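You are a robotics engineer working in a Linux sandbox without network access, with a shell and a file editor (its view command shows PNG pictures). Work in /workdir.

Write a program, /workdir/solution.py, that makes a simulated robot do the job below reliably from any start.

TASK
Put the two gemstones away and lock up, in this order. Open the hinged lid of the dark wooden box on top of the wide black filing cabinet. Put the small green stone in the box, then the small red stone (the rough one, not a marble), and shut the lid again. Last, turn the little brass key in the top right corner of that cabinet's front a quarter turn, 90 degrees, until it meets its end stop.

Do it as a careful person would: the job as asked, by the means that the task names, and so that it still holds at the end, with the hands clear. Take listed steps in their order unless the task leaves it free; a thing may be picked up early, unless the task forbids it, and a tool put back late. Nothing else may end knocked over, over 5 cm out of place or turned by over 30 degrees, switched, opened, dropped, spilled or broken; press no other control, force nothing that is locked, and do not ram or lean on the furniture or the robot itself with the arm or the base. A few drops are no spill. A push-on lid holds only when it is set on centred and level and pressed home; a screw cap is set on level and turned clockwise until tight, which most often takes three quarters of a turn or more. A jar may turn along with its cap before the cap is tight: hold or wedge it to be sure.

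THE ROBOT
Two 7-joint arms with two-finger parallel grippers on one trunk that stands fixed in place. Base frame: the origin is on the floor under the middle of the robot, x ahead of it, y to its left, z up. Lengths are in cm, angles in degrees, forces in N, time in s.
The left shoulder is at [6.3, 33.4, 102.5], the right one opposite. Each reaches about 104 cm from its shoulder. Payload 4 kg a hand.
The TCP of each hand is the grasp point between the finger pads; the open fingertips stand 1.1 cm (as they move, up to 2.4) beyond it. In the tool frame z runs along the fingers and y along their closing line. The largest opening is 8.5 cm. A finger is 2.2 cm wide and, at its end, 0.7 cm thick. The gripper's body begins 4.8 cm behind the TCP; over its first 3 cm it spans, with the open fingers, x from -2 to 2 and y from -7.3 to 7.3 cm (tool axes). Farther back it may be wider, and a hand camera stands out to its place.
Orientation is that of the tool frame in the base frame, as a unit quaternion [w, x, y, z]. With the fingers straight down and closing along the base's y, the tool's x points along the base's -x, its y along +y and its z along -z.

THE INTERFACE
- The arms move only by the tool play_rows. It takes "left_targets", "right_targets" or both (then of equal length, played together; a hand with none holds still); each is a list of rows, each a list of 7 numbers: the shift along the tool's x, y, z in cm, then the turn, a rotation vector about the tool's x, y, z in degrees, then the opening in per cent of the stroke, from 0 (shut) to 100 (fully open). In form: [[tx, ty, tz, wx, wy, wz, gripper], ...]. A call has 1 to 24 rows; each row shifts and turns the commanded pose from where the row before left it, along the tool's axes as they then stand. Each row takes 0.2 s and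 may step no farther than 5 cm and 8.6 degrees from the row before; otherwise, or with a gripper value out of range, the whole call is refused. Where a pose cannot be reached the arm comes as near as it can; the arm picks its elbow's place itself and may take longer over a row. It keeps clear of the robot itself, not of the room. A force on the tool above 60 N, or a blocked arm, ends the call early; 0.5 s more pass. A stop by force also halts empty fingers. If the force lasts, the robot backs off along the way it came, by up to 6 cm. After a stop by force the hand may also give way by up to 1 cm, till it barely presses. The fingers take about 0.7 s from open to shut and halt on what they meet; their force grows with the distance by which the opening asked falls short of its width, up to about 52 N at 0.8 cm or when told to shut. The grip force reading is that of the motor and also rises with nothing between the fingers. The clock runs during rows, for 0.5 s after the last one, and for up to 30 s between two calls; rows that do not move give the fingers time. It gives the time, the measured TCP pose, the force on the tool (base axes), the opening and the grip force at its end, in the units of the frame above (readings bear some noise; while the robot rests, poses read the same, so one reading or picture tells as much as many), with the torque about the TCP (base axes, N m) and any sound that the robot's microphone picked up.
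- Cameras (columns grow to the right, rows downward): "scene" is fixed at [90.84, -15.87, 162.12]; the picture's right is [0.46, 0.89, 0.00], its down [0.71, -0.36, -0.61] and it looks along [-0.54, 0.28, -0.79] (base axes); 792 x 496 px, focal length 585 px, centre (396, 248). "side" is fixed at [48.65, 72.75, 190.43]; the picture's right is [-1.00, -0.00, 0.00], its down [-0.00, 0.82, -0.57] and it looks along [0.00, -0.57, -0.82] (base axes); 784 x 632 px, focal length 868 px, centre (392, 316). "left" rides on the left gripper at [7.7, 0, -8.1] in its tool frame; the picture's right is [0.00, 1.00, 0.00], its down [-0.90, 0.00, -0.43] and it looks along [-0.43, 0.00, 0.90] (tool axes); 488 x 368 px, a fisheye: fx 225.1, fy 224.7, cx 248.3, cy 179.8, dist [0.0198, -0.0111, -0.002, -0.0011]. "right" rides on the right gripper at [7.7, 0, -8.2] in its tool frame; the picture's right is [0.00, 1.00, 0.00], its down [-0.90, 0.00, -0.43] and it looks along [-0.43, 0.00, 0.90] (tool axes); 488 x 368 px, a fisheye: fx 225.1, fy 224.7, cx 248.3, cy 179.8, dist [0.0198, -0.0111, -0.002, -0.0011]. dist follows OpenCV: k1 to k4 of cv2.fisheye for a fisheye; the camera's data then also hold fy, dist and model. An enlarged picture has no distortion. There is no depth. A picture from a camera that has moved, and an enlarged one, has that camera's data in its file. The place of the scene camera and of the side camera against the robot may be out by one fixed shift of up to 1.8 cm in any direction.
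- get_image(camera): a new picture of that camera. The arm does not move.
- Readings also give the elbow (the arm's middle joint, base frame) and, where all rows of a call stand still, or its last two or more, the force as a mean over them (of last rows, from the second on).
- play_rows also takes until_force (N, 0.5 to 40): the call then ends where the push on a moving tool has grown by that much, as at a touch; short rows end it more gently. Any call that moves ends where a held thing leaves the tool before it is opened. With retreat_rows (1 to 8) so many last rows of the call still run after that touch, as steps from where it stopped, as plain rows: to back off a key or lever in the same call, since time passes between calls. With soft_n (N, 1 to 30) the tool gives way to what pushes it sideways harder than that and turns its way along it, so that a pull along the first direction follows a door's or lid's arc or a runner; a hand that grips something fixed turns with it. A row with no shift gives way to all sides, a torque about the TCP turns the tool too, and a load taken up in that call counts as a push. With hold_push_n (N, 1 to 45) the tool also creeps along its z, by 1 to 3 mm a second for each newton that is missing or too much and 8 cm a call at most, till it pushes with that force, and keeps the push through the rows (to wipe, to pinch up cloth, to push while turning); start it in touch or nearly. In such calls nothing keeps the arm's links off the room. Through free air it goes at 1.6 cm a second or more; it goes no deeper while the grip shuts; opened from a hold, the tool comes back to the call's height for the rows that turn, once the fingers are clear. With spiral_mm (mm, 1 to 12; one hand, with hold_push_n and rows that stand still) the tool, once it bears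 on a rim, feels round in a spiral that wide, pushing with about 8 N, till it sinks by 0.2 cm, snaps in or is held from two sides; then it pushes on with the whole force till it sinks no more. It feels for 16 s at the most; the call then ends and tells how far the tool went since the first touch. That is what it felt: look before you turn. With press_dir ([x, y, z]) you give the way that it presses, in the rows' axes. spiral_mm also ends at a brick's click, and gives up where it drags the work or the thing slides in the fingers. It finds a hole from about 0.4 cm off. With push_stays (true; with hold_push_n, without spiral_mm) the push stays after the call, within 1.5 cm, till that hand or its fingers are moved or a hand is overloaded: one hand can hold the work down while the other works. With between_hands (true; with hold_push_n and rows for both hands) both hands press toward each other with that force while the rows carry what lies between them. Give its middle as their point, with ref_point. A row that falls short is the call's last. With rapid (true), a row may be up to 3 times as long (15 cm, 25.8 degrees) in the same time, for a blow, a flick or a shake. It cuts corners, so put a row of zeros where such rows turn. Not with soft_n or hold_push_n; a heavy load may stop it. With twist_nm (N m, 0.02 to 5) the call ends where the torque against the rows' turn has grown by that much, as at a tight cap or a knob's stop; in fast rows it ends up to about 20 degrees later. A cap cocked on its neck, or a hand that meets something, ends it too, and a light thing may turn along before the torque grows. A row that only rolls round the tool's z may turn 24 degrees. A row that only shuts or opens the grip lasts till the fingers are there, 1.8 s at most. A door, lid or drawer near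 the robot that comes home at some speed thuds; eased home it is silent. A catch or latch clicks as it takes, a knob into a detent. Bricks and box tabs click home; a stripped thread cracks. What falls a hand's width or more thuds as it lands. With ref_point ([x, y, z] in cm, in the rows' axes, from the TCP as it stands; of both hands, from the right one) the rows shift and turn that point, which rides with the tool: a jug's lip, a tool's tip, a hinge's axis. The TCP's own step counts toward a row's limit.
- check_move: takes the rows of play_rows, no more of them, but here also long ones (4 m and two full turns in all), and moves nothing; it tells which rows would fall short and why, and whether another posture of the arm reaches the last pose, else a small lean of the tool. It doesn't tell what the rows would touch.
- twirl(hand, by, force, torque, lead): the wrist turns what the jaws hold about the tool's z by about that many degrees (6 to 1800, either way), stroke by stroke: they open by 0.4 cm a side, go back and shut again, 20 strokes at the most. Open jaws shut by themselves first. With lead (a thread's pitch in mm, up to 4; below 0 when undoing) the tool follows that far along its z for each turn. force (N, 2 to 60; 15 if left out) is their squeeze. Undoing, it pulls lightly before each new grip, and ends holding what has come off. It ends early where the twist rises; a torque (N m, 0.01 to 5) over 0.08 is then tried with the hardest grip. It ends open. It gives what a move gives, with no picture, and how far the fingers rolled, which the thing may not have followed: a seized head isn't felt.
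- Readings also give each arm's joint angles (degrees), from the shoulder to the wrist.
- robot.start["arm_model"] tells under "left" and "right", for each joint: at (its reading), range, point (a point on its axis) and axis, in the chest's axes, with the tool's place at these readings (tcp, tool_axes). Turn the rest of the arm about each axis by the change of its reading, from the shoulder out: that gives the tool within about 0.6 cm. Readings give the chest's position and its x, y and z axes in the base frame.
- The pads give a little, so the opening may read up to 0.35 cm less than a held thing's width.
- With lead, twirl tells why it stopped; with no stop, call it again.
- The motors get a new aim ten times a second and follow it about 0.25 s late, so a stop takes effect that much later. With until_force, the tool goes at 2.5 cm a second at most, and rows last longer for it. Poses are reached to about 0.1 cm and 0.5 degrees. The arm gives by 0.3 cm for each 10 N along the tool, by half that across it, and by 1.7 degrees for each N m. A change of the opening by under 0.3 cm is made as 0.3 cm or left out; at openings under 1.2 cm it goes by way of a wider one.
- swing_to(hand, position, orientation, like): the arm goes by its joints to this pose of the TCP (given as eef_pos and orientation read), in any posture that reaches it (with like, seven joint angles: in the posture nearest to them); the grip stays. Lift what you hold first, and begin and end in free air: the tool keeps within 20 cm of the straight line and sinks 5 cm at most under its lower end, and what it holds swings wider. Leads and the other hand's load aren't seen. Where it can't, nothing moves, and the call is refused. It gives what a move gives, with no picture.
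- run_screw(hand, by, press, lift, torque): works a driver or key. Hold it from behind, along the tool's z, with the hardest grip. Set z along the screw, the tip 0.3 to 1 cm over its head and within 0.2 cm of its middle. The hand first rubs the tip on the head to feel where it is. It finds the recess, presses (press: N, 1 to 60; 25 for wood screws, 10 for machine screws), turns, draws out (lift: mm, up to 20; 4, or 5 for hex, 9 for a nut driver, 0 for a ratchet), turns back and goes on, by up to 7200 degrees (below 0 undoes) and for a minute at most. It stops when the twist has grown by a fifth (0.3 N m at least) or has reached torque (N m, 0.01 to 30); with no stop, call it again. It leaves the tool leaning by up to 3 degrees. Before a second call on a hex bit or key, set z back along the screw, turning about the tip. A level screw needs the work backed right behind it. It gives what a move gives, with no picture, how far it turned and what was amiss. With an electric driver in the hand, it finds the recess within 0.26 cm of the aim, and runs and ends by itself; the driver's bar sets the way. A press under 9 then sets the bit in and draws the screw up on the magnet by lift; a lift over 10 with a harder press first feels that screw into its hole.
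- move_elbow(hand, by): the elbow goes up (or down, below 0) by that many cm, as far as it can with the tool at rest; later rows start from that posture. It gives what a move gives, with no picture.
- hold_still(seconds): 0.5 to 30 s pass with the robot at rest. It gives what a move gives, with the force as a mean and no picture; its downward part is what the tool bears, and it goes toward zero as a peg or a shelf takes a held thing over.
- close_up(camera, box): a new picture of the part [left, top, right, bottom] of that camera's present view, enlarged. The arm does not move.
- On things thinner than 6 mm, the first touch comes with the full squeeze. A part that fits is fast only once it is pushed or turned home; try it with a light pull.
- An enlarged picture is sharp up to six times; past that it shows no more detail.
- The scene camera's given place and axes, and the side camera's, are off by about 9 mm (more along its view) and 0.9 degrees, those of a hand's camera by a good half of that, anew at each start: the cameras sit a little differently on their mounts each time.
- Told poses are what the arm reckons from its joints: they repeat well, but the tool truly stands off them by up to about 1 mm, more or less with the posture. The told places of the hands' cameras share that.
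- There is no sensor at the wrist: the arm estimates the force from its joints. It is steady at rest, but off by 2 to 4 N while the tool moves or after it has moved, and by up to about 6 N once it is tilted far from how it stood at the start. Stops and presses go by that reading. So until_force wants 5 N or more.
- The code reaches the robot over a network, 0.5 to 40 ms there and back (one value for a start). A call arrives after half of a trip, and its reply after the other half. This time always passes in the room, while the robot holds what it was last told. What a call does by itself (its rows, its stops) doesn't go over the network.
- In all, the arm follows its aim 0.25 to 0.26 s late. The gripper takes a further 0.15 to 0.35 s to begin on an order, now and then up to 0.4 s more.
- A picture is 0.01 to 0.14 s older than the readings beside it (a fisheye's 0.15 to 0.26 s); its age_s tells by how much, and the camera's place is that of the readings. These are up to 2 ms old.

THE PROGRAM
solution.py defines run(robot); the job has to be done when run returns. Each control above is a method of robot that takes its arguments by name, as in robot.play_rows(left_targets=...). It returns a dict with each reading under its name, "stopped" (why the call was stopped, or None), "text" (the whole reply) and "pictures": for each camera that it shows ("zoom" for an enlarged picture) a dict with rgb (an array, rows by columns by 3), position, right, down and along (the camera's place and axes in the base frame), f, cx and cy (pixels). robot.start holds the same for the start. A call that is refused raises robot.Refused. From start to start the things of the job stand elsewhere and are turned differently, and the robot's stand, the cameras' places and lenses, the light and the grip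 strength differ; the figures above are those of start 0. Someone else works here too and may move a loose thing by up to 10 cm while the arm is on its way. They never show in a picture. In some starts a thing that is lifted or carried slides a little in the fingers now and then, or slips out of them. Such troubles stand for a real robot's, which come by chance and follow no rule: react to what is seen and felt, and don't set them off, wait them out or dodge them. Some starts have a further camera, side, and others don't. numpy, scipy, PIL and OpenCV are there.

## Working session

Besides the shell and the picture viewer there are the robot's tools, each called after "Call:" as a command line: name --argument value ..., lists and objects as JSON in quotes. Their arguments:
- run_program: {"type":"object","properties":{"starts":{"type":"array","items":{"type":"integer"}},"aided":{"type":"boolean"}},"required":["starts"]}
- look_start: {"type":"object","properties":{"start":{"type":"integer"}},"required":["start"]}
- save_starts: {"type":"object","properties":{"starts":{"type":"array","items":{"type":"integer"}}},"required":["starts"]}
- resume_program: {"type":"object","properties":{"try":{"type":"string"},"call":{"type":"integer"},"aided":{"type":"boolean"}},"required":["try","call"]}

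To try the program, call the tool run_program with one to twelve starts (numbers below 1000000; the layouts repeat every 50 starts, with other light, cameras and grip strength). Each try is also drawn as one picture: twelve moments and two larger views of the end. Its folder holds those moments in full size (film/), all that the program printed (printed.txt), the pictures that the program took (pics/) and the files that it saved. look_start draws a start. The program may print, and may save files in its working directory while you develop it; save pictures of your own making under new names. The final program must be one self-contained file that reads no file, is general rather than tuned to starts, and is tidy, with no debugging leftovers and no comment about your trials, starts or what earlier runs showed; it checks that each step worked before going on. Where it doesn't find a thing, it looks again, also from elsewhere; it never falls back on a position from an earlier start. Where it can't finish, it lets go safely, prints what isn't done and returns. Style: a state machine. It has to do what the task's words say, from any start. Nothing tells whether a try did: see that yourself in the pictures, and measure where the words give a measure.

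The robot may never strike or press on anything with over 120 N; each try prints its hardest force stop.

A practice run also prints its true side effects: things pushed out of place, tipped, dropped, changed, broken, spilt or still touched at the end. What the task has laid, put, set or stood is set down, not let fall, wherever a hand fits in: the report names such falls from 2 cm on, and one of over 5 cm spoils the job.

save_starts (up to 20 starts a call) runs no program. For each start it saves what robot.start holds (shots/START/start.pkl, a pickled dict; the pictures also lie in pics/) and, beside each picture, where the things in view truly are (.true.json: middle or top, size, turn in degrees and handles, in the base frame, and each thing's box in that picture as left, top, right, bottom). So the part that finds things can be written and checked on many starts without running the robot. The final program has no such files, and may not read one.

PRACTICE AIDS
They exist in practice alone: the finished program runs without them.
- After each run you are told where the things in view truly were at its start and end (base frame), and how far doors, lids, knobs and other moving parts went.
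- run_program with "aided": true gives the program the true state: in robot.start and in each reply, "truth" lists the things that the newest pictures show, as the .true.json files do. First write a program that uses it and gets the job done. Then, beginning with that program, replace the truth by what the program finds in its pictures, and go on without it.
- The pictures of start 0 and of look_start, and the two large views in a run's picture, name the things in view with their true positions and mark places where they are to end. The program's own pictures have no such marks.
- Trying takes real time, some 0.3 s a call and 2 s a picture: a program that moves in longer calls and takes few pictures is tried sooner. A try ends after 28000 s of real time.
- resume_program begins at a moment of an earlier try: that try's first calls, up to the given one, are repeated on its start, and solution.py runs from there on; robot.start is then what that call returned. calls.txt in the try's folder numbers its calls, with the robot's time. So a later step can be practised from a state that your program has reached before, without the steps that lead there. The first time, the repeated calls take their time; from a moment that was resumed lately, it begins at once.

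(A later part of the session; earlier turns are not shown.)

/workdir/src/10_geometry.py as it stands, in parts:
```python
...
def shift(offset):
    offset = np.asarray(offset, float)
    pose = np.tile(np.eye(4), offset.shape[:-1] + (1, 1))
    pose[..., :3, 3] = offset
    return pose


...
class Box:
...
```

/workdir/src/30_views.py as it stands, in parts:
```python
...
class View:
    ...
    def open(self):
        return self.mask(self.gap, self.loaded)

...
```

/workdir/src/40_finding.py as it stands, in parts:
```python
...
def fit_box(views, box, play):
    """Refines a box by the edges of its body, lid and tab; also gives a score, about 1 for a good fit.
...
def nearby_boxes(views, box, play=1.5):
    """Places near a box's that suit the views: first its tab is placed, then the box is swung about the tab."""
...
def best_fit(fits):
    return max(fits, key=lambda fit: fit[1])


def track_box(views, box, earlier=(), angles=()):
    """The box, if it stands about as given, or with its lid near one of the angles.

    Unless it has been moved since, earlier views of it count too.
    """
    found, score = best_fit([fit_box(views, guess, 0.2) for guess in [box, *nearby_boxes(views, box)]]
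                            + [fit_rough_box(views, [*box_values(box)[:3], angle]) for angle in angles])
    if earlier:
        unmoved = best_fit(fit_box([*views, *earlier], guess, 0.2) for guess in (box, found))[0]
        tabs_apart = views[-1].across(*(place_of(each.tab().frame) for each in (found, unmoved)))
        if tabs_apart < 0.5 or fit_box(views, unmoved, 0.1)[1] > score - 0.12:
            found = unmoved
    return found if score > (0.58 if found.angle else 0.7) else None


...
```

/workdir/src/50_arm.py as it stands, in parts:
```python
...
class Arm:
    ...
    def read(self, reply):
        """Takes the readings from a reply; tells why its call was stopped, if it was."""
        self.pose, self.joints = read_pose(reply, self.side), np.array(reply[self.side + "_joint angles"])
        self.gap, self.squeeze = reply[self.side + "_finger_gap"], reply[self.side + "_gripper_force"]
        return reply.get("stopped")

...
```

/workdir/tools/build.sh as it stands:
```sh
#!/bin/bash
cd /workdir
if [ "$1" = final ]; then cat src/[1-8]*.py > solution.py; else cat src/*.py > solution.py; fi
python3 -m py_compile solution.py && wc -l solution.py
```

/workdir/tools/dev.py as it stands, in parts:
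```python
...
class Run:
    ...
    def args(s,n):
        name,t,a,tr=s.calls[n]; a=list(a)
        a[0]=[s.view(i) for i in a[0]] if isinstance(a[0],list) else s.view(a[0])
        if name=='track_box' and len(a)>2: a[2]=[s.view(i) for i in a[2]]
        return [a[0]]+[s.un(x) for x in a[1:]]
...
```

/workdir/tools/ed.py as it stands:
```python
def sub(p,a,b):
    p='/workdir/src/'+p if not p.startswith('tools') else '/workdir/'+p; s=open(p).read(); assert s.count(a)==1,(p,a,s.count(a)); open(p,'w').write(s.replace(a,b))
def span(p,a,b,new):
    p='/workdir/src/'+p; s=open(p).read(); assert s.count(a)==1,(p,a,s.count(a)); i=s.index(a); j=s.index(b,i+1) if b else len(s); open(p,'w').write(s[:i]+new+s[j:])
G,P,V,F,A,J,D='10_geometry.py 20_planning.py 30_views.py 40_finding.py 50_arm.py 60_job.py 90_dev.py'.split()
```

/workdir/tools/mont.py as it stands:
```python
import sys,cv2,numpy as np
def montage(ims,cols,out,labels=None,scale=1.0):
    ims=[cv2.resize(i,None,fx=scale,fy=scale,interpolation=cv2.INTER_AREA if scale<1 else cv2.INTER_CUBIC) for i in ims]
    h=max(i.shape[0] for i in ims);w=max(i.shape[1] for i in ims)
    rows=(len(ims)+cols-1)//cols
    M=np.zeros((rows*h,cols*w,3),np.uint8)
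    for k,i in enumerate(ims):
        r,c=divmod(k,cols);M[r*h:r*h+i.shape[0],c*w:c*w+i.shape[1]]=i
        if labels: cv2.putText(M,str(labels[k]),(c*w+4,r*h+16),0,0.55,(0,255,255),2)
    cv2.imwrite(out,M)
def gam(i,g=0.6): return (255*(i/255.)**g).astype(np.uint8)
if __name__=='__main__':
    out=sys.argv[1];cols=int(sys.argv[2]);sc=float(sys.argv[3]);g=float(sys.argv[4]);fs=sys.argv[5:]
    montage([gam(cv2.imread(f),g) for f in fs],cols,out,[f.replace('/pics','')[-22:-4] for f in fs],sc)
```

```bash
cd /workdir; export OMP_NUM_THREADS=1 OPENBLAS_NUM_THREADS=1; cat tools/dev.py | head -60; cat > tools/evalmoved.py <<'E'
exec(open('/workdir/tools/dev.py').read())
def first(views,box):
    return best_fit([fit_box(views, guess, 0.2) for guess in [box, *nearby_boxes(views, box)]])
def test(d):
    R=Run(d); out=[]; rng=np.random.default_rng(1)
    for n,c in enumerate(R.calls):
        if c[0]!='track_box': continue
        a=R.args(n)
        if not a[2] or a[1].angle: continue
        views,box=a[:2]
        s=first(views,box)[1]; bad=[]
        for k in range(2):
            t=rng.uniform(0,6.3); r=rng.uniform(3,10)
            bad.append(first(views,Box(shift([r*np.cos(t),r*np.sin(t),0])@box.frame,0.))[1])
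        out.append((d,n,len(views),s,*bad))
    return out
if __name__=='__main__':
    import multiprocessing as mp
    ds=[os.path.basename(os.path.dirname(p)) for r in sys.argv[1:] for p in sorted(glob.glob(f'/workdir/runs/{r}_start*/views.pkl'))]
    O=[o for os_ in mp.Pool(2).imap(test,ds) for o in os_]
    print('good',np.sort([o[3] for o in O])[:20]); print('moved',np.sort([x for o in O for x in o[4:]])[::-1][:25],len(O))
    for o in sorted(O,key=lambda o:o[3])[:6]: print(o)
E
time python3 tools/evalmoved.py 016 017 019 021 022
```

```text
import sys,time,pickle,json,glob,os
sys.path.insert(0,'/workdir/tools')
for _f in sorted(glob.glob('/workdir/src/[0-8]*.py')): exec(compile(open(_f).read(),_f,'exec'))
from mont import montage,gam
np.set_printoptions(precision=2,suppress=True,linewidth=200)
def truth(i):
    T={}
    for f in glob.glob(f'/workdir/shots/{i%50}/pics/*.true.json'):
        for t in json.load(open(f))['things']: T[t['name']]=t
    return T
def true_box(i):
    b=truth(i)['keepsake box']; return Box(shift([*b['centre'][:2],72])@spin(Z,b['yaw']-90.))
def true_cab(i):
    k=truth(i)['filing cabinet key']['pivot']; return shift([k[0]+.6,k[1]-4.2,72])
def meta(i):
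    out={}
    for x in pickle.load(open(f'/workdir/runs/008_start{i}/meta.pkl','rb')):
        T=shift(x['pose'][0]); T[:3,:3]=x['pose'][1]; out[x['tag'],x['hand']]=(x['pic'],T,x['gap'])
    return out
SETS=(0,52,103,64,118,69,78,132)
def u8(a,lo=0,hi=255):
    a=np.clip((a-lo)/(hi-lo)*255,0,255).astype(np.uint8)
    return a[...,::-1].copy() if a.ndim==3 else cv2.cvtColor(a,cv2.COLOR_GRAY2BGR)
class Run:
    def __init__(s,d):
        s.raw,s.calls=pickle.load(open(f'/workdir/runs/{d}/views.pkl','rb')); s.cache={}; s.states=[(float(l.split()[0]),l.split()[2]) for l in open(f'/workdir/runs/{d}/log.txt') if len(l.split())==3 and l.split()[2].isupper()]
    def state(s,t): return [n for u,n in s.states if u<t][-1]
    def carry(s,t): return s.state(t) in('STOW_STONE','SURVEY','INSPECT')
    def view(s,i):
        if i not in s.cache:
            p,a,k,t=s.raw[i]; k=dict(k,loaded=True) if len(a)==4 and 1.9<a[2]<3.15 and s.carry(t) else k; p=dict(p); p['rgb']=cv2.imdecode(p['rgb'],1) if p['rgb'].ndim<3 else p['rgb']
            v=View(p,*a,**k); v.t=t; v.idx=i; s.cache[i]=v
        return s.cache[i]
    def un(s,x):
        if isinstance(x,tuple) and len(x)==2 and isinstance(x[1],dict) and isinstance(x[0],str): return globals()[x[0]](**({'firm':2.9} if x[0]=='Stone' else {})|{k:s.un(v) for k,v in x[1].items()})
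        if isinstance(x,dict): return {k:s.un(v) for k,v in x.items()}
        if isinstance(x,list): return [s.un(v) for v in x]
        return x
    def args(s,n):
        name,t,a,tr=s.calls[n]; a=list(a)
        a[0]=[s.view(i) for i in a[0]] if isinstance(a[0],list) else s.view(a[0])
        if name=='track_box' and len(a)>2: a[2]=[s.view(i) for i in a[2]]
        return [a[0]]+[s.un(x) for x in a[1:]]
    def truth(s,n): return s.calls[n][3]
    def tbox(s,n):
        T=s.truth(n); b=T['keepsake box']; l=T.get('keepsake box lid')
        return Box(shift([*b['centre'][:2],72])@spin(Z,b['yaw']-90.),float(l['now']) if l else 0.)
def img(v,g=0.6,s=1):
    im=u8(255*(np.clip(v.rgb,0,255)/255)**g)
    return cv2.resize(im,None,fx=s,fy=s,interpolation=cv2.INTER_CUBIC) if s!=1 else im
def draw(im,v,edges,c=(0,255,0),s=1):
    for e in np.asarray(edges).reshape(-1,2,3):
        p=(v.project(np.linspace(e[0],e[1],8))+.5)*s-.5
        cv2.polylines(im,[np.round(p.clip(-5000,5000)*8).astype(np.int32)],False,c,1,cv2.LINE_AA,3)
    return im
def drawbox(im,v,b,c=(0,255,0),s=1):
    for bl in (b.body(),b.lid(),b.tab()): draw(im,v,carry(bl.frame,bl.edges(v.eye)),c,s)
    return im
def sheet(ims,name,cols=3,h=None):
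    h=h or max(i.shape[0] for i in ims)
good [0.66 0.71 0.71 0.74 0.74 0.76 0.77 0.77 0.78 0.78 0.79 0.79 0.8  0.81 0.81 0.82 0.83 0.83 0.83 0.83]
moved [0.75 0.68 0.62 0.61 0.55 0.52 0.52 0.52 0.5  0.5  0.49 0.49 0.49 0.48 0.46 0.46 0.45 0.45 0.45 0.44 0.44 0.43 0.42 0.42 0.42] 99
('022_start66', 8, 2, np.float32(0.6590669), np.float64(0.4576006293296814), np.float32(0.24420168))
('017_start31', 8, 2, np.float32(0.7095554), np.float32(0.27309167), np.float32(0.1748443))
('022_start73', 9, 3, np.float32(0.7131119), np.float32(0.25709227), np.float32(0.35792258))
('022_start66', 11, 3, np.float32(0.73834276), np.float32(0.5152868), np.float32(0.29368803))
('022_start66', 10, 2, np.float32(0.7433218), np.float64(0.3852559685707092), np.float32(0.19031236))
('021_start65', 9, 3, np.float32(0.7586752), np.float32(0.17625934), np.float64(0.37796338498592374))
real	2m0.689s
user	3m57.084s
sys	0m1.409s
```

```bash
cd /workdir; python3 - <<'E'
exec(open('/workdir/tools/ed.py').read())
sub(F,'(0.58 if found.angle else 0.7)','(0.58 if found.angle else 0.64)')
E
tools/build.sh
```

```text
2298 solution.py
```

Call:
run_program --starts '[77,78,79,80,81,82,83,85,86,88,89,105]' --aided true

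```text
start 77: the program ran to its end; ended at 312 s after 187 calls; force stops 0; side effects: none; picture: runs/023_start77/film.png
truly, at the start (base frame, cm): keepsake box lid middle [76.3, -5.7, 82.8], turned to -0.0 degrees (shut 0.0, open 100.0); malachite stone middle [66.8, 21.9, 72.9], turned -175.0 degrees; keepsake box middle [76.3, -5.7, 77.0], turned 1.0 degrees; jasper stone middle [61.1, 12.6, 72.9], turned -56.0 degrees; filing cabinet key middle [53.9, -8.5, 70.1], turned to -0.0 degrees (shut 0.0, open 90.0)
truly, at the end (base frame, cm): keepsake box lid middle [76.3, -5.7, 82.8], turned to -0.0 degrees (shut 0.0, open 100.0); malachite stone middle [78.6, -3.4, 73.8], turned -148.0 degrees; keepsake box middle [76.3, -5.7, 77.0], turned 1.0 degrees; jasper stone middle [78.6, -7.8, 73.7], turned 132.0 degrees; filing cabinet key middle [53.9, -8.5, 70.1], turned to 90.0 degrees (shut 0.0, open 90.0)
truly, parts that move: keepsake box lid turns from 0 (shut) to 100 (open) degrees: -0 at the start, -0 to 96.6 on the way, -0 at the end; filing cabinet key turns from 0 (shut) to 90 (open) degrees: -0 at the start, -0 to 90 on the way, 90 at the end; wide filing cabinet upper drawer slides from 0 (shut) to 496 (open) mm: 0 at the start, 0 to 0 on the way, 0 at the end
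Done.

start 78: the program ran to its end; ended at 310 s after 191 calls; force stops 0; side effects: none; picture: runs/023_start78/film.png
truly, at the start (base frame, cm): keepsake box lid middle [82.6, -16.8, 82.8], turned to -0.0 degrees (shut 0.0, open 100.0); malachite stone middle [61.8, -3.2, 72.9], turned 30.0 degrees; keepsake box middle [82.6, -16.8, 77.0], turned 172.0 degrees; jasper stone middle [88.8, 15.0, 72.9], turned -102.0 degrees; filing cabinet key middle [53.9, -18.5, 70.1], turned to -0.0 degrees (shut 0.0, open 90.0)
truly, at the end (base frame, cm): keepsake box lid middle [82.5, -17.0, 82.8], turned to -0.0 degrees (shut 0.0, open 100.0); malachite stone middle [85.3, -15.7, 73.8], turned 24.0 degrees; keepsake box middle [82.5, -17.0, 77.0], turned 172.0 degrees; jasper stone middle [86.1, -20.5, 73.8], turned 25.0 degrees; filing cabinet key middle [53.9, -18.5, 70.1], turned to 90.0 degrees (shut 0.0, open 90.0)
truly, parts that move: keepsake box lid turns from 0 (shut) to 100 (open) degrees: -0 at the start, -0 to 96.7 on the way, -0 at the end; filing cabinet key turns from 0 (shut) to 90 (open) degrees: -0 at the start, -0 to 90 on the way, 90 at the end; wide filing cabinet upper drawer slides from 0 (shut) to 496 (open) mm: 0 at the start, 0 to 0 on the way, 0 at the end; narrow filing cabinet top drawer slides from 0 (shut) to 368 (open) mm: 0 at the start, 0 to 0 on the way, 0 at the end
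Done.

start 79: the program ran to its end; ended at 296 s after 178 calls; force stops 0; side effects: none; picture: runs/023_start79/film.png
truly, at the start (base frame, cm): keepsake box lid middle [69.0, -9.9, 82.8], turned to -0.0 degrees (shut 0.0, open 100.0); malachite stone middle [64.6, 3.8, 72.9], turned -56.0 degrees; keepsake box middle [69.0, -9.9, 77.0], turned -141.0 degrees; jasper stone middle [71.2, 16.9, 72.9], turned 95.0 degrees; filing cabinet key middle [53.9, -13.5, 70.1], turned to -0.0 degrees (shut 0.0, open 90.0); marble middle [60.9, 24.0, 73.2], turned 0.0 degrees; marble middle [60.9, 26.0, 73.2], turned 0.0 degrees; small dish middle [61.5, 25.0, 72.9], turned 0.0 degrees; marble middle [62.7, 25.0, 73.2], turned 0.0 degrees
truly, at the end (base frame, cm): keepsake box lid middle [69.2, -10.0, 82.8], turned to -0.0 degrees (shut 0.0, open 100.0); malachite stone middle [72.2, -10.1, 73.8], turned -11.0 degrees; keepsake box middle [69.2, -10.0, 77.0], turned -141.0 degrees; jasper stone middle [67.9, -9.0, 73.8], turned 109.0 degrees; filing cabinet key middle [53.9, -13.5, 70.1], turned to 89.9 degrees (shut 0.0, open 90.0)
truly, parts that move: keepsake box lid turns from 0 (shut) to 100 (open) degrees: -0 at the start, -0 to 98.3 on the way, -0 at the end; filing cabinet key turns from 0 (shut) to 90 (open) degrees: -0 at the start, -0 to 90 on the way, 89.9 at the end; wide filing cabinet upper drawer slides from 0 (shut) to 496 (open) mm: 0 at the start, 0 to 0 on the way, 0 at the end
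Done.

start 80: the program ran to its end; ended at 290 s after 184 calls; force stops 0; side effects: none; picture: runs/023_start80/film.png
truly, at the start (base frame, cm): keepsake box lid middle [81.1, -10.9, 82.8], turned to -0.0 degrees (shut 0.0, open 100.0); malachite stone middle [61.1, -14.7, 72.9], turned -28.0 degrees; keepsake box middle [81.1, -10.9, 77.0], turned -88.0 degrees; jasper stone middle [59.3, -7.9, 72.9], turned -155.0 degrees; filing cabinet key middle [48.9, -13.5, 70.1], turned to -0.0 degrees (shut 0.0, open 90.0)
truly, at the end (base frame, cm): keepsake box lid middle [83.0, -10.9, 82.8], turned to -0.0 degrees (shut 0.0, open 100.0); malachite stone middle [86.2, -8.2, 73.8], turned 30.0 degrees; keepsake box middle [83.1, -10.9, 77.0], turned -89.0 degrees; jasper stone middle [87.1, -12.9, 73.7], turned 123.0 degrees; filing cabinet key middle [48.9, -13.5, 70.1], turned to 90.0 degrees (shut 0.0, open 90.0)
truly, parts that move: keepsake box lid turns from 0 (shut) to 100 (open) degrees: -0 at the start, -0 to 91.7 on the way, -0 at the end; filing cabinet key turns from 0 (shut) to 90 (open) degrees: -0 at the start, -0 to 90 on the way, 90 at the end; wide filing cabinet upper drawer slides from 0 (shut) to 496 (open) mm: 0 at the start, 0 to 0 on the way, 0 at the end
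Done.

start 81: the program ran to its end; ended at 319 s after 198 calls; force stops 0; side effects: none; picture: runs/023_start81/film.png
truly, at the start (base frame, cm): keepsake box lid middle [73.5, -10.0, 82.8], turned to -0.0 degrees (shut 0.0, open 100.0); malachite stone middle [66.4, 11.5, 72.9], turned -57.0 degrees; keepsake box middle [73.5, -10.0, 77.0], turned -108.0 degrees; jasper stone middle [71.7, 5.4, 72.9], turned 163.0 degrees; filing cabinet key middle [53.9, -13.5, 70.1], turned to -0.0 degrees (shut 0.0, open 90.0)
truly, at the end (base frame, cm): keepsake box lid middle [73.6, -9.9, 82.8], turned to -0.0 degrees (shut 0.0, open 100.0); malachite stone middle [74.4, -6.5, 73.7], turned -82.0 degrees; keepsake box middle [73.6, -9.9, 77.0], turned -107.0 degrees; jasper stone middle [74.4, -10.0, 73.6], turned 144.0 degrees; filing cabinet key middle [53.9, -13.5, 70.1], turned to 90.0 degrees (shut 0.0, open 90.0)
truly, parts that move: keepsake box lid turns from 0 (shut) to 100 (open) degrees: -0 at the start, -0 to 96.9 on the way, -0 at the end; filing cabinet key turns from 0 (shut) to 90 (open) degrees: -0 at the start, -0 to 90 on the way, 90 at the end; wide filing cabinet upper drawer slides from 0 (shut) to 496 (open) mm: 0 at the start, 0 to 0 on the way, 0 at the end
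pick_stone: the red stone is not where it was
Done.

start 82: the program ran to its end; ended at 314 s after 187 calls; force stops 0; side effects: none; picture: runs/023_start82/film.png
truly, at the start (base frame, cm): keepsake box lid middle [69.2, -15.5, 82.8], turned to -0.0 degrees (shut 0.0, open 100.0); malachite stone middle [54.5, -6.4, 72.9], turned 83.0 degrees; keepsake box middle [69.2, -15.5, 77.0], turned -27.0 degrees; jasper stone middle [89.1, 15.2, 72.9], turned 69.0 degrees; filing cabinet key middle [48.9, -18.5, 70.1], turned to -0.0 degrees (shut 0.0, open 90.0); marble middle [55.9, 19.0, 73.2], turned 0.0 degrees; marble middle [55.9, 21.0, 73.2], turned 0.0 degrees; marble middle [57.7, 20.0, 73.2], turned 0.0 degrees; small dish middle [56.5, 20.0, 72.9], turned 0.0 degrees
truly, at the end (base frame, cm): keepsake box lid middle [69.8, -14.2, 82.8], turned to -0.0 degrees (shut 0.0, open 100.0); malachite stone middle [73.3, -14.0, 73.8], turned -179.0 degrees; keepsake box middle [69.9, -14.1, 77.0], turned -27.0 degrees; jasper stone middle [69.3, -15.6, 73.8], turned 74.0 degrees; filing cabinet key middle [48.9, -18.5, 70.1], turned to 90.0 degrees (shut 0.0, open 90.0)
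truly, parts that move: keepsake box lid turns from 0 (shut) to 100 (open) degrees: -0 at the start, -0 to 94 on the way, -0 at the end; filing cabinet key turns from 0 (shut) to 90 (open) degrees: -0 at the start, -0 to 90 on the way, 90 at the end; wide filing cabinet upper drawer slides from 0 (shut) to 496 (open) mm: 0 at the start, 0 to 0 on the way, 0 at the end; narrow filing cabinet top drawer slides from 0 (shut) to 368 (open) mm: 0 at the start, 0 to 0 on the way, 0 at the end
Done.

start 83: the program ran to its end; ended at 300 s after 179 calls; force stops 0; side effects: none; picture: runs/023_start83/film.png
truly, at the start (base frame, cm): keepsake box lid middle [66.5, -9.0, 82.8], turned to -0.0 degrees (shut 0.0, open 100.0); malachite stone middle [81.3, -5.3, 72.9], turned 58.0 degrees; keepsake box middle [66.5, -9.0, 77.0], turned 41.0 degrees; jasper stone middle [75.5, 18.4, 72.9], turned 128.0 degrees; filing cabinet key middle [53.9, -13.5, 70.1], turned to -0.0 degrees (shut 0.0, open 90.0)
truly, at the end (base frame, cm): keepsake box lid middle [66.7, -9.0, 82.8], turned to -0.0 degrees (shut 0.0, open 100.0); malachite stone middle [67.6, -5.9, 73.8], turned 78.0 degrees; keepsake box middle [66.6, -9.0, 77.0], turned 40.0 degrees; jasper stone middle [66.7, -9.4, 73.6], turned 4.0 degrees; filing cabinet key middle [53.9, -13.5, 70.1], turned to 90.0 degrees (shut 0.0, open 90.0)
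truly, parts that move: keepsake box lid turns from 0 (shut) to 100 (open) degrees: -0 at the start, -0 to 98.5 on the way, -0 at the end; filing cabinet key turns from 0 (shut) to 90 (open) degrees: -0 at the start, -0 to 90 on the way, 90 at the end; wide filing cabinet upper drawer slides from 0 (shut) to 496 (open) mm: 0 at the start, 0 to 0 on the way, 0 at the end
Done.

start 85: the program ran to its end; ended at 306 s after 187 calls; force stops 0; side effects: none; picture: runs/023_start85/film.png
truly, at the start (base frame, cm): keepsake box lid middle [86.0, -12.0, 82.8], turned to -0.0 degrees (shut 0.0, open 100.0); malachite stone middle [70.4, 20.2, 72.9], turned 179.0 degrees; keepsake box middle [86.0, -12.0, 77.0], turned 175.0 degrees; jasper stone middle [74.4, -7.5, 72.9], turned -154.0 degrees; filing cabinet key middle [48.9, -13.5, 70.1], turned to -0.0 degrees (shut 0.0, open 90.0); marble middle [55.9, 24.0, 73.2], turned 0.0 degrees; marble middle [55.9, 26.0, 73.2], turned 0.0 degrees; marble middle [57.7, 25.0, 73.2], turned 0.0 degrees; small dish middle [56.5, 25.0, 72.9], turned 0.0 degrees
truly, at the end (base frame, cm): keepsake box lid middle [86.0, -12.1, 82.8], turned to -0.0 degrees (shut 0.0, open 100.0); malachite stone middle [89.9, -11.3, 73.8], turned -148.0 degrees; keepsake box middle [86.0, -12.1, 77.0], turned 176.0 degrees; jasper stone middle [86.9, -10.2, 73.7], turned -58.0 degrees; filing cabinet key middle [48.9, -13.5, 70.1], turned to 90.0 degrees (shut 0.0, open 90.0)
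truly, parts that move: keepsake box lid turns from 0 (shut) to 100 (open) degrees: -0 at the start, -0 to 96.4 on the way, -0 at the end; filing cabinet key turns from 0 (shut) to 90 (open) degrees: -0 at the start, -0 to 90 on the way, 90 at the end; wide filing cabinet upper drawer slides from 0 (shut) to 496 (open) mm: 0 at the start, 0 to 0 on the way, 0 at the end; narrow filing cabinet top drawer slides from 0 (shut) to 368 (open) mm: 0 at the start, 0 to 0 on the way, 0 at the end
Done.

start 86: the program ran to its end; ended at 328 s after 192 calls; force stops 0; side effects: none; picture: runs/023_start86/film.png
truly, at the start (base frame, cm): keepsake box lid middle [77.2, 2.2, 82.8], turned to -0.0 degrees (shut 0.0, open 100.0); malachite stone middle [63.3, 17.4, 72.9], turned 137.0 degrees; keepsake box middle [77.2, 2.2, 77.0], turned -4.0 degrees; jasper stone middle [77.4, 19.1, 72.9], turned -145.0 degrees; filing cabinet key middle [58.9, -13.5, 70.1], turned to -0.0 degrees (shut 0.0, open 90.0)
truly, at the end (base frame, cm): keepsake box lid middle [77.2, 2.2, 82.8], turned to -0.0 degrees (shut 0.0, open 100.0); malachite stone middle [79.4, 4.2, 73.8], turned -160.0 degrees; keepsake box middle [77.2, 2.2, 77.0], turned -4.0 degrees; jasper stone middle [80.4, 0.5, 73.7], turned 163.0 degrees; filing cabinet key middle [58.9, -13.5, 70.1], turned to 90.0 degrees (shut 0.0, open 90.0)
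truly, parts that move: keepsake box lid turns from 0 (shut) to 100 (open) degrees: -0 at the start, -0 to 95.2 on the way, -0 at the end; filing cabinet key turns from 0 (shut) to 90 (open) degrees: -0 at the start, -0 to 90 on the way, 90 at the end; wide filing cabinet upper drawer slides from 0 (shut) to 496 (open) mm: 0 at the start, 0 to 0 on the way, 0 at the end
Done.

start 88: the program ran to its end; ended at 291 s after 178 calls; force stops 0; side effects: none; picture: runs/023_start88/film.png
truly, at the start (base frame, cm): keepsake box lid middle [79.3, -15.6, 82.8], turned to -0.0 degrees (shut 0.0, open 100.0); malachite stone middle [62.4, -9.3, 72.9], turned 112.0 degrees; keepsake box middle [79.3, -15.6, 77.0], turned -150.0 degrees; jasper stone middle [63.9, 6.7, 72.9], turned -44.0 degrees; filing cabinet key middle [53.9, -18.5, 70.1], turned to -0.0 degrees (shut 0.0, open 90.0); marble middle [60.9, 19.0, 73.2], turned 0.0 degrees; marble middle [60.9, 21.0, 73.2], turned 0.0 degrees; marble middle [62.7, 20.0, 73.2], turned 0.0 degrees; small dish middle [61.5, 20.0, 72.9], turned 0.0 degrees
truly, at the end (base frame, cm): keepsake box lid middle [79.3, -15.6, 82.8], turned to -0.0 degrees (shut 0.0, open 100.0); malachite stone middle [82.4, -16.3, 73.8], turned -28.0 degrees; keepsake box middle [79.3, -15.6, 77.0], turned -150.0 degrees; jasper stone middle [79.8, -12.2, 73.7], turned 84.0 degrees; filing cabinet key middle [53.9, -18.5, 70.1], turned to 90.0 degrees (shut 0.0, open 90.0)
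truly, parts that move: keepsake box lid turns from 0 (shut) to 100 (open) degrees: -0 at the start, -0 to 95.7 on the way, -0 at the end; filing cabinet key turns from 0 (shut) to 90 (open) degrees: -0 at the start, -0 to 90 on the way, 90 at the end; wide filing cabinet upper drawer slides from 0 (shut) to 496 (open) mm: 0 at the start, 0 to 0 on the way, 0 at the end
Done.

start 89: the program ran to its end; ended at 321 s after 201 calls; force stops 0; side effects: none; picture: runs/023_start89/film.png
truly, at the start (base frame, cm): keepsake box lid middle [79.2, -10.1, 82.8], turned to -0.0 degrees (shut 0.0, open 100.0); malachite stone middle [77.5, 8.6, 72.9], turned -140.0 degrees; keepsake box middle [79.2, -10.1, 77.0], turned -19.0 degrees; jasper stone middle [60.4, -0.5, 72.9], turned -66.0 degrees; filing cabinet key middle [53.9, -13.5, 70.1], turned to -0.0 degrees (shut 0.0, open 90.0); marble middle [60.9, 24.0, 73.2], turned 0.0 degrees; marble middle [60.9, 26.0, 73.2], turned 0.0 degrees; marble middle [62.7, 25.0, 73.2], turned 0.0 degrees; small dish middle [61.5, 25.0, 72.9], turned 0.0 degrees
truly, at the end (base frame, cm): keepsake box lid middle [79.4, -9.8, 82.8], turned to -0.0 degrees (shut 0.0, open 100.0); malachite stone middle [84.0, -7.5, 73.8], turned 177.0 degrees; keepsake box middle [79.5, -9.7, 77.0], turned -19.0 degrees; jasper stone middle [80.6, -8.6, 73.7], turned -161.0 degrees; filing cabinet key middle [53.9, -13.5, 70.1], turned to 90.0 degrees (shut 0.0, open 90.0)
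truly, parts that move: keepsake box lid turns from 0 (shut) to 100 (open) degrees: -0 at the start, -0 to 96.4 on the way, -0 at the end; filing cabinet key turns from 0 (shut) to 90 (open) degrees: -0 at the start, -0 to 90 on the way, 90 at the end; wide filing cabinet upper drawer slides from 0 (shut) to 496 (open) mm: 0 at the start, 0 to 0 on the way, 0 at the end
Done.

start 105: the program ran to its end; ended at 346 s after 208 calls; force stops 0; side effects: none; picture: runs/023_start105/film.png
truly, at the start (base frame, cm): keepsake box lid middle [90.7, -10.4, 82.8], turned to -0.0 degrees (shut 0.0, open 100.0); malachite stone middle [65.7, 10.7, 72.9], turned 22.0 degrees; keepsake box middle [90.7, -10.4, 77.0], turned 172.0 degrees; jasper stone middle [58.4, 2.6, 72.9], turned 46.0 degrees; filing cabinet key middle [48.9, -13.5, 70.1], turned to -0.0 degrees (shut 0.0, open 90.0); marble middle [55.9, 24.0, 73.2], turned 0.0 degrees; marble middle [55.9, 26.0, 73.2], turned 0.0 degrees; marble middle [57.7, 25.0, 73.2], turned 0.0 degrees; small dish middle [56.5, 25.0, 72.9], turned 0.0 degrees
truly, at the end (base frame, cm): keepsake box lid middle [90.6, -10.1, 82.8], turned to -0.0 degrees (shut 0.0, open 100.0); malachite stone middle [94.3, -8.8, 73.8], turned 16.0 degrees; keepsake box middle [90.6, -10.1, 77.0], turned 172.0 degrees; jasper stone middle [92.0, -10.0, 74.1], turned 66.0 degrees; filing cabinet key middle [48.9, -13.5, 70.1], turned to 90.0 degrees (shut 0.0, open 90.0)
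truly, parts that move: keepsake box lid turns from 0 (shut) to 100 (open) degrees: -0 at the start, -0 to 97 on the way, -0 at the end; filing cabinet key turns from 0 (shut) to 90 (open) degrees: -0 at the start, -0 to 90 on the way, 90 at the end; wide filing cabinet upper drawer slides from 0 (shut) to 496 (open) mm: 0 at the start, 0 to 0 on the way, 0 at the end
Done.
```

```bash
cd /workdir; cp -r src /tmp/src_ctx9; tools/build.sh final; python3 - <<'E'
import ast,re,collections
s=open('solution.py').read(); t=ast.parse(s)
names=collections.Counter(re.findall(r'[A-Za-z_]\w*',s))
defs=[n.name for n in ast.walk(t) if isinstance(n,(ast.FunctionDef,ast.ClassDef))]
for n in t.body:
    if isinstance(n,ast.Assign):
        defs+=[x.id for x in ast.walk(n.targets[0]) if isinstance(x,ast.Name)]
    if isinstance(n,(ast.Import,ast.ImportFrom)): defs+=[a.asname or a.name for a in n.names]
print('unused',[d for d in defs if names[d]<2])
for f in ast.walk(t):
    if isinstance(f,ast.FunctionDef):
        loads={x.id for x in ast.walk(f) if isinstance(x,ast.Name) and isinstance(x.ctx,ast.Load)}
        st={x.id for x in ast.walk(f) if isinstance(x,ast.Name) and isinstance(x.ctx,ast.Store)}|{a.arg for a in f.args.args}
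        u=st-loads-{'_','self'}
        if u: print(f.name,u)
print('long',[i for i,l in enumerate(s.split('\n')) if len(l)>120])
print([l for l in s.split('\n') if re.search(r'open\(|pickle|truth|TODO|debug|trial|start \d',l)])
E
sed -n 1,300p solution.py
```

```text
2202 solution.py
unused []
long []
['    def open(self):', '        def misses(trial):', '            return np.concatenate([(normal * pixels(trial).mean(1)).sum(-1) - level', '        def residuals(trial):', '            miss = misses(trial)', '                                   (trial - guess) / spread])', '    trials = np.pad(np.stack([across, down, depth], -1), ((0, 0), (0, 3)))', '    rough = refine(rate, trials[rate(trials).argmin()], [0.04, 0.04, 0.15, 0, 0, 0.6], rounds=5, count=120)[0][0]', '        return [(view.tones, lambda trial, view=view, some=some: view.project(carry(standing(trial), some)))', '    trials = np.column_stack([spots[index, :2], headings, np.full(len(index), angle)])', '    points = apply(box_from(trials).lid_frame() @ shift(LID_MIDDLE), np.stack([across, sideways, 0 * across], -1))', '        best = trials[scores.argmax()]', '        scores[(np.abs((trials - best + 180) % 360 - 180) < [5, 5, 40, 1]).all(1)] = -9', '        return [(view.tones, lambda trial, view=view, some=some: view.project(some + trial)) for view, some in shown]']
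"""Puts the two gemstones into the keepsake box, shuts its lid and turns the cabinet's key.

Lengths are in cm and angles in degrees; poses are 4 x 4 matrices in the base frame.
Everything is found with the hands' cameras, which are first checked against the fingers.
The parts of the file: geometry, planning, pictures, finding the things, the arms, and the job's state machine.
"""
import functools
import itertools
from collections import Counter
from dataclasses import dataclass, field, replace

import cv2
import numpy as np
from scipy.optimize import least_squares
from scipy.spatial import cKDTree
from scipy.spatial.transform import Rotation

X, Y, Z = np.eye(3)

# Sizes of the things. Where they stand is always found in the pictures.
BOX_HALF, BOX_HEIGHT, BOX_WALL, BOX_FLOOR = 7.0, 10.0, 0.6, 0.75
HINGE = np.array([-7.0, 0.0, 10.1])                  # in the box's frame, whose x points to the tab
LID_MIDDLE, LID_HALF = np.array([7.0, 0.0, 0.7]), np.array([7.0, 7.0, 0.7])      # in the lid's frame
TAB_MIDDLE, TAB_HALF = np.array([14.5, 0.0, 0.41]), np.array([0.5, 1.5, 0.21])
LID_OPENINGS = ((97, 0), (90, 1.5), (82, 3), (74, 4.5), (66, 6))     # angles to open it to, with their handicaps
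LID_STAYS = (20.0, 106.0)                            # the angles at which an open lid can stand
CABINET_DEPTH, CABINET_WIDTH, CABINET_HEIGHT, TRAY_DEPTH = 61.5, 47.5, 72.0, 11.0
BOW_OUT, BOW_HALF, KEY_TURN = 2.45, np.array([1.11, 0.1, 1.08]), 90.0
GOBLET_PROFILE = ((0.0, 2.0, 4.9), (2.0, 8.5, 3.0), (8.5, 11.0, 4.6), (11.0, 13.5, 6.1), (13.5, 17.2, 6.8))
DISH_RADIUS, DISH_HEIGHT = 3.7, 2.3
STONE_HEIGHT, STONE_SHOULDER = 1.85, 1.3

# The robot.
STROKE, PAD_HALF_WIDTH, PAD_THICKNESS, PAD_LENGTH = 8.52, 1.1, 0.65, 3.75
WRIST_BACK, WRIST_REACH = 31.0, 73.1
KEY_GAP = 2.5                                        # the fingers' opening on their way to and from the key


class Trouble(Exception):
    """A step did not work out; the state machine decides what to do about it."""


# ---------------------------------------------------------------- geometry

def unit(v):
    return v / np.linalg.norm(v, axis=-1, keepdims=True)


def shift(offset):
    offset = np.asarray(offset, float)
    pose = np.tile(np.eye(4), offset.shape[:-1] + (1, 1))
    pose[..., :3, 3] = offset
    return pose


def spin(axis, degrees):
    vectors = np.radians(degrees)[..., None] * axis
    pose = shift(np.zeros(vectors.shape))
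    pose[..., :3, :3] = Rotation.from_rotvec(vectors.reshape(-1, 3)).as_matrix().reshape(vectors.shape + (3,))
    return pose


def along(axis, lengths):
    return shift(np.asarray(lengths, float)[..., None] * axis)


def place_of(pose):
    return pose[..., :3, 3]


def apply(pose, points):
    """Carries points from the pose's own frame into the outer one."""
    points = np.asarray(points)
    if points.ndim == 1:
        return pose[..., :3, :3] @ points + place_of(pose)
    return points @ np.swapaxes(pose[..., :3, :3], -1, -2) + place_of(pose)[..., None, :]


def bearing(way):
    return np.degrees(np.arctan2(way[1], way[0]))


def heading_of(frame):
    return bearing(frame[:, 0])


def turn_between(a, b):
    """The rotation vector from pose a to pose b, in a's axes."""
    return Rotation.from_matrix(a[:3, :3].T @ b[:3, :3]).as_rotvec(degrees=True)


def grid(*axes):
    return [values.ravel() for values in np.meshgrid(*axes, indexing="ij")]


def shortage(value, wanted):
    """0 where a value is as large as wanted, and 1 where there is nothing of it."""
    return np.maximum(1 - value / wanted, 0)


def refine(rate, mean, spread, rounds, count, seed=0):
    """Seeks the least cost by sampling ever closer round the best samples; returns all of them, best first."""
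    rng, mean = np.random.default_rng(seed), np.array(mean, float)
    samples, costs, scatter = mean[None], rate(mean[None]), np.diag(np.square(spread))
    for _ in range(rounds):
        new = rng.multivariate_normal(mean, scatter, count)
        samples, costs = np.concatenate([samples, new]), np.concatenate([costs, rate(new)])
        order = np.argsort(costs)
        samples, costs = samples[order], costs[order]
        elite = samples[:max(count // 8, 6)]
        mean, scatter = elite.mean(0), 0.25 * scatter + 1.1 * np.cov(elite.T)
    return samples, costs


def hand_down(heading, tilt):
    """Fingers down with the camera towards heading, then tipped towards it by tilt."""
    return spin(Z, heading) @ spin(Y, -np.asarray(tilt, float)) @ spin(X, 180.0)


def outside(excess):
    """Signed distance from how far a point exceeds a solid along each of its axes."""
    return np.sqrt(sum(np.maximum(e, 0) ** 2 for e in excess)) + np.minimum(np.maximum.reduce(excess), 0)


@dataclass
class Block:
    frame: np.ndarray
    half: np.ndarray
    rounding: tuple = (0.0, 0.0, 0.0)       # of the edges along each axis

    def local(self, points):
        return (points - place_of(self.frame)) @ self.frame[:3, :3]

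    def corners(self):
        return apply(self.frame, np.stack(grid(*[(1, -1)] * 3), -1) * self.half)

    def distance(self, points):
        return outside(list(np.moveaxis(np.abs(self.local(points)) - self.half, -1, 0)))

    def hides(self, points, eye):
        """Whether the block lies between the eye and each point."""
        start = self.local(eye)
        span = self.local(points) - start + 1e-9
        low, high = (-self.half - start) / span, (self.half - start) / span
        enter, leave = np.minimum(low, high).max(-1), np.maximum(low, high).min(-1)
        return (enter < leave) & (enter < 1) & (leave > 0)

    def edges(self, eye, outline_only=False):
        """The edges that face the eye, by their ends in the block's own frame."""
        eye, found = self.local(eye), []
        for axis, first, second in itertools.product(range(3), (1, -1), (1, -1)):
            way, corner = np.eye(3)[axis], np.roll([0, first, second], axis)
            facing = (corner * eye > self.half).sum()
            if facing == 1 or (facing == 2 and not outline_only):
                core = corner * (self.half - self.rounding[axis])
                outward = np.cross(way, core - eye) if facing == 1 else corner
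                middle = core + self.rounding[axis] * unit(outward) * np.sign(outward @ corner)
                length = self.half[axis] - np.delete(self.rounding, axis).max()
                found.append([middle + length * way, middle - length * way])
        return np.array(found).reshape(-1, 2, 3)

    def grown(self, margin):
        return Block(self.frame, self.half + margin)


class Walls(Block):
    """The four walls of an open box."""

    def distance(self, points):
        x, y, z = np.moveaxis(np.abs(self.local(points)) - self.half, -1, 0)
        ring = outside([x + 1.4, y + 1.4]) - 1.4
        return outside([np.abs(ring + BOX_WALL / 2) - BOX_WALL / 2, z])


@dataclass
class Column:
    foot: np.ndarray
    height: float
    radius: float

    def distance(self, points):
        x, y, z = np.moveaxis(points - self.foot, -1, 0)
        return outside([np.hypot(x, y) - self.radius, np.abs(z - self.height / 2) - self.height / 2])

    def hides(self, points, eye):
        low, high = (-0.9 * self.radius, -0.9 * self.radius, 0), (0.9 * self.radius, 0.9 * self.radius, self.height)
        return block_between(shift(self.foot), low, high).hides(points, eye)


class Cloud:
    """Balls of one size round a set of points."""

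    def __init__(self, points, radius):
        self.tree, self.radius = cKDTree(points), radius

    def distance(self, points):
        return np.minimum(self.tree.query(points, distance_upper_bound=self.radius + 12)[0], 99) - self.radius


def block_between(frame, low, high):
    low, high = np.array(low, float), np.array(high, float)
    return Block(frame @ shift((low + high) / 2), (high - low) / 2)


def clearance(centres, radii, solids):
    """The least distance between balls (on the last axis but one) and solids."""
    least = np.full(centres.shape[:-2], 99.0)
    for solid in solids:
        least = np.minimum(least, (solid.distance(centres) - radii).min(-1))
    return least


@dataclass
class Box:
    frame: np.ndarray       # on the cabinet's top under the box's middle, x towards the tab
    angle: float = 0.0      # of the lid

    def lid_frame(self, angle=None):
        return self.frame @ shift(HINGE) @ spin(Y, -np.asarray(self.angle if angle is None else angle, float))

    def lid(self):
        return Block(self.lid_frame() @ shift(LID_MIDDLE), LID_HALF, (0.14, 0.14, 0.14))

    def tab(self):
        return Block(self.lid_frame() @ shift(TAB_MIDDLE), TAB_HALF, (0.12, 0.12, 0.12))

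    def body(self, kind=Block):
        half = np.array([BOX_HALF, BOX_HALF, BOX_HEIGHT / 2])
        return kind(self.frame @ along(Z, BOX_HEIGHT / 2), half, (0.3, 0.3, 1.2))

    def blocks(self):
        return self.body(), self.lid(), self.tab()

    def walls(self):
        inner = BOX_HALF - BOX_WALL
        return [block_between(self.frame @ spin(Z, turn), (inner, -BOX_HALF, 0), (BOX_HALF, BOX_HALF, BOX_HEIGHT))
                for turn in (0.0, 90.0, 180.0, 270.0)]

    def skin(self):
        """Points on the sides of the shut box."""
        x, y, z = grid(*[np.linspace(-BOX_HALF, BOX_HALF, 8)] * 2, np.linspace(1, BOX_HEIGHT + 1.5, 3))
        return apply(self.frame, np.stack([x, y, z], -1)[np.maximum(abs(x), abs(y)) == BOX_HALF])

    def holds(self, point):
        return np.abs(self.body().local(point)[:2]).max() < BOX_HALF - BOX_WALL


@dataclass
class Stone:
    name: str
    length: float
    width: float
    firm: float             # the widest opening at which it sits firmly in the fingers
    tint: tuple             # the redness at which its colour begins, and at which it is certain
    on_rock: bool = False   # whether its colour sits on a base of pale rock
    middle: np.ndarray = None
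    spot: np.ndarray = None     # the middle of its coloured part
    heading: float = 0.0    # of its long side
    handled: bool = False   # whether it has been picked up
    fell: bool = False      # whether it has slipped out of the fingers since it was last set down
    stowed: bool = False

    def frame(self):
        return shift(self.middle) @ spin(Z, self.heading)

    def may_hide_colour(self):
        """Whether it may lie upside down, with only its rock in sight."""
        return self.on_rock and self.handled

    def solid(self):
        return Column(self.middle - Z * STONE_HEIGHT / 2, STONE_HEIGHT, self.length / 2)

    def breadth(self, heading):
        off = np.radians(heading - self.heading)
        return np.hypot(self.length * np.cos(off), self.width * np.sin(off))


@dataclass
class Key:
    frame: np.ndarray       # in the middle of the bow, x into the lock and z up
    angle: float            # of the bow, clockwise from upright

    def bow(self):
        return Block(self.frame @ spin(X, self.angle), BOW_HALF, (0.05, 0.05, 0.05))


@dataclass
class Scene:
    """What has been found so far."""
    cabinet: np.ndarray = None      # the top's front right corner, x to the back and y to the left
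    box: Box = None
    lid_unsure: bool = False        # whether the lid may stand at any angle
    stones: list = field(default_factory=list)
    clutter: dict = field(default_factory=dict)

    def top(self):
        return self.cabinet[2, 3]

    def overhang(self, points, margin):
        """By how much points lie outside the cabinet's top, less a margin along its open edges."""
```

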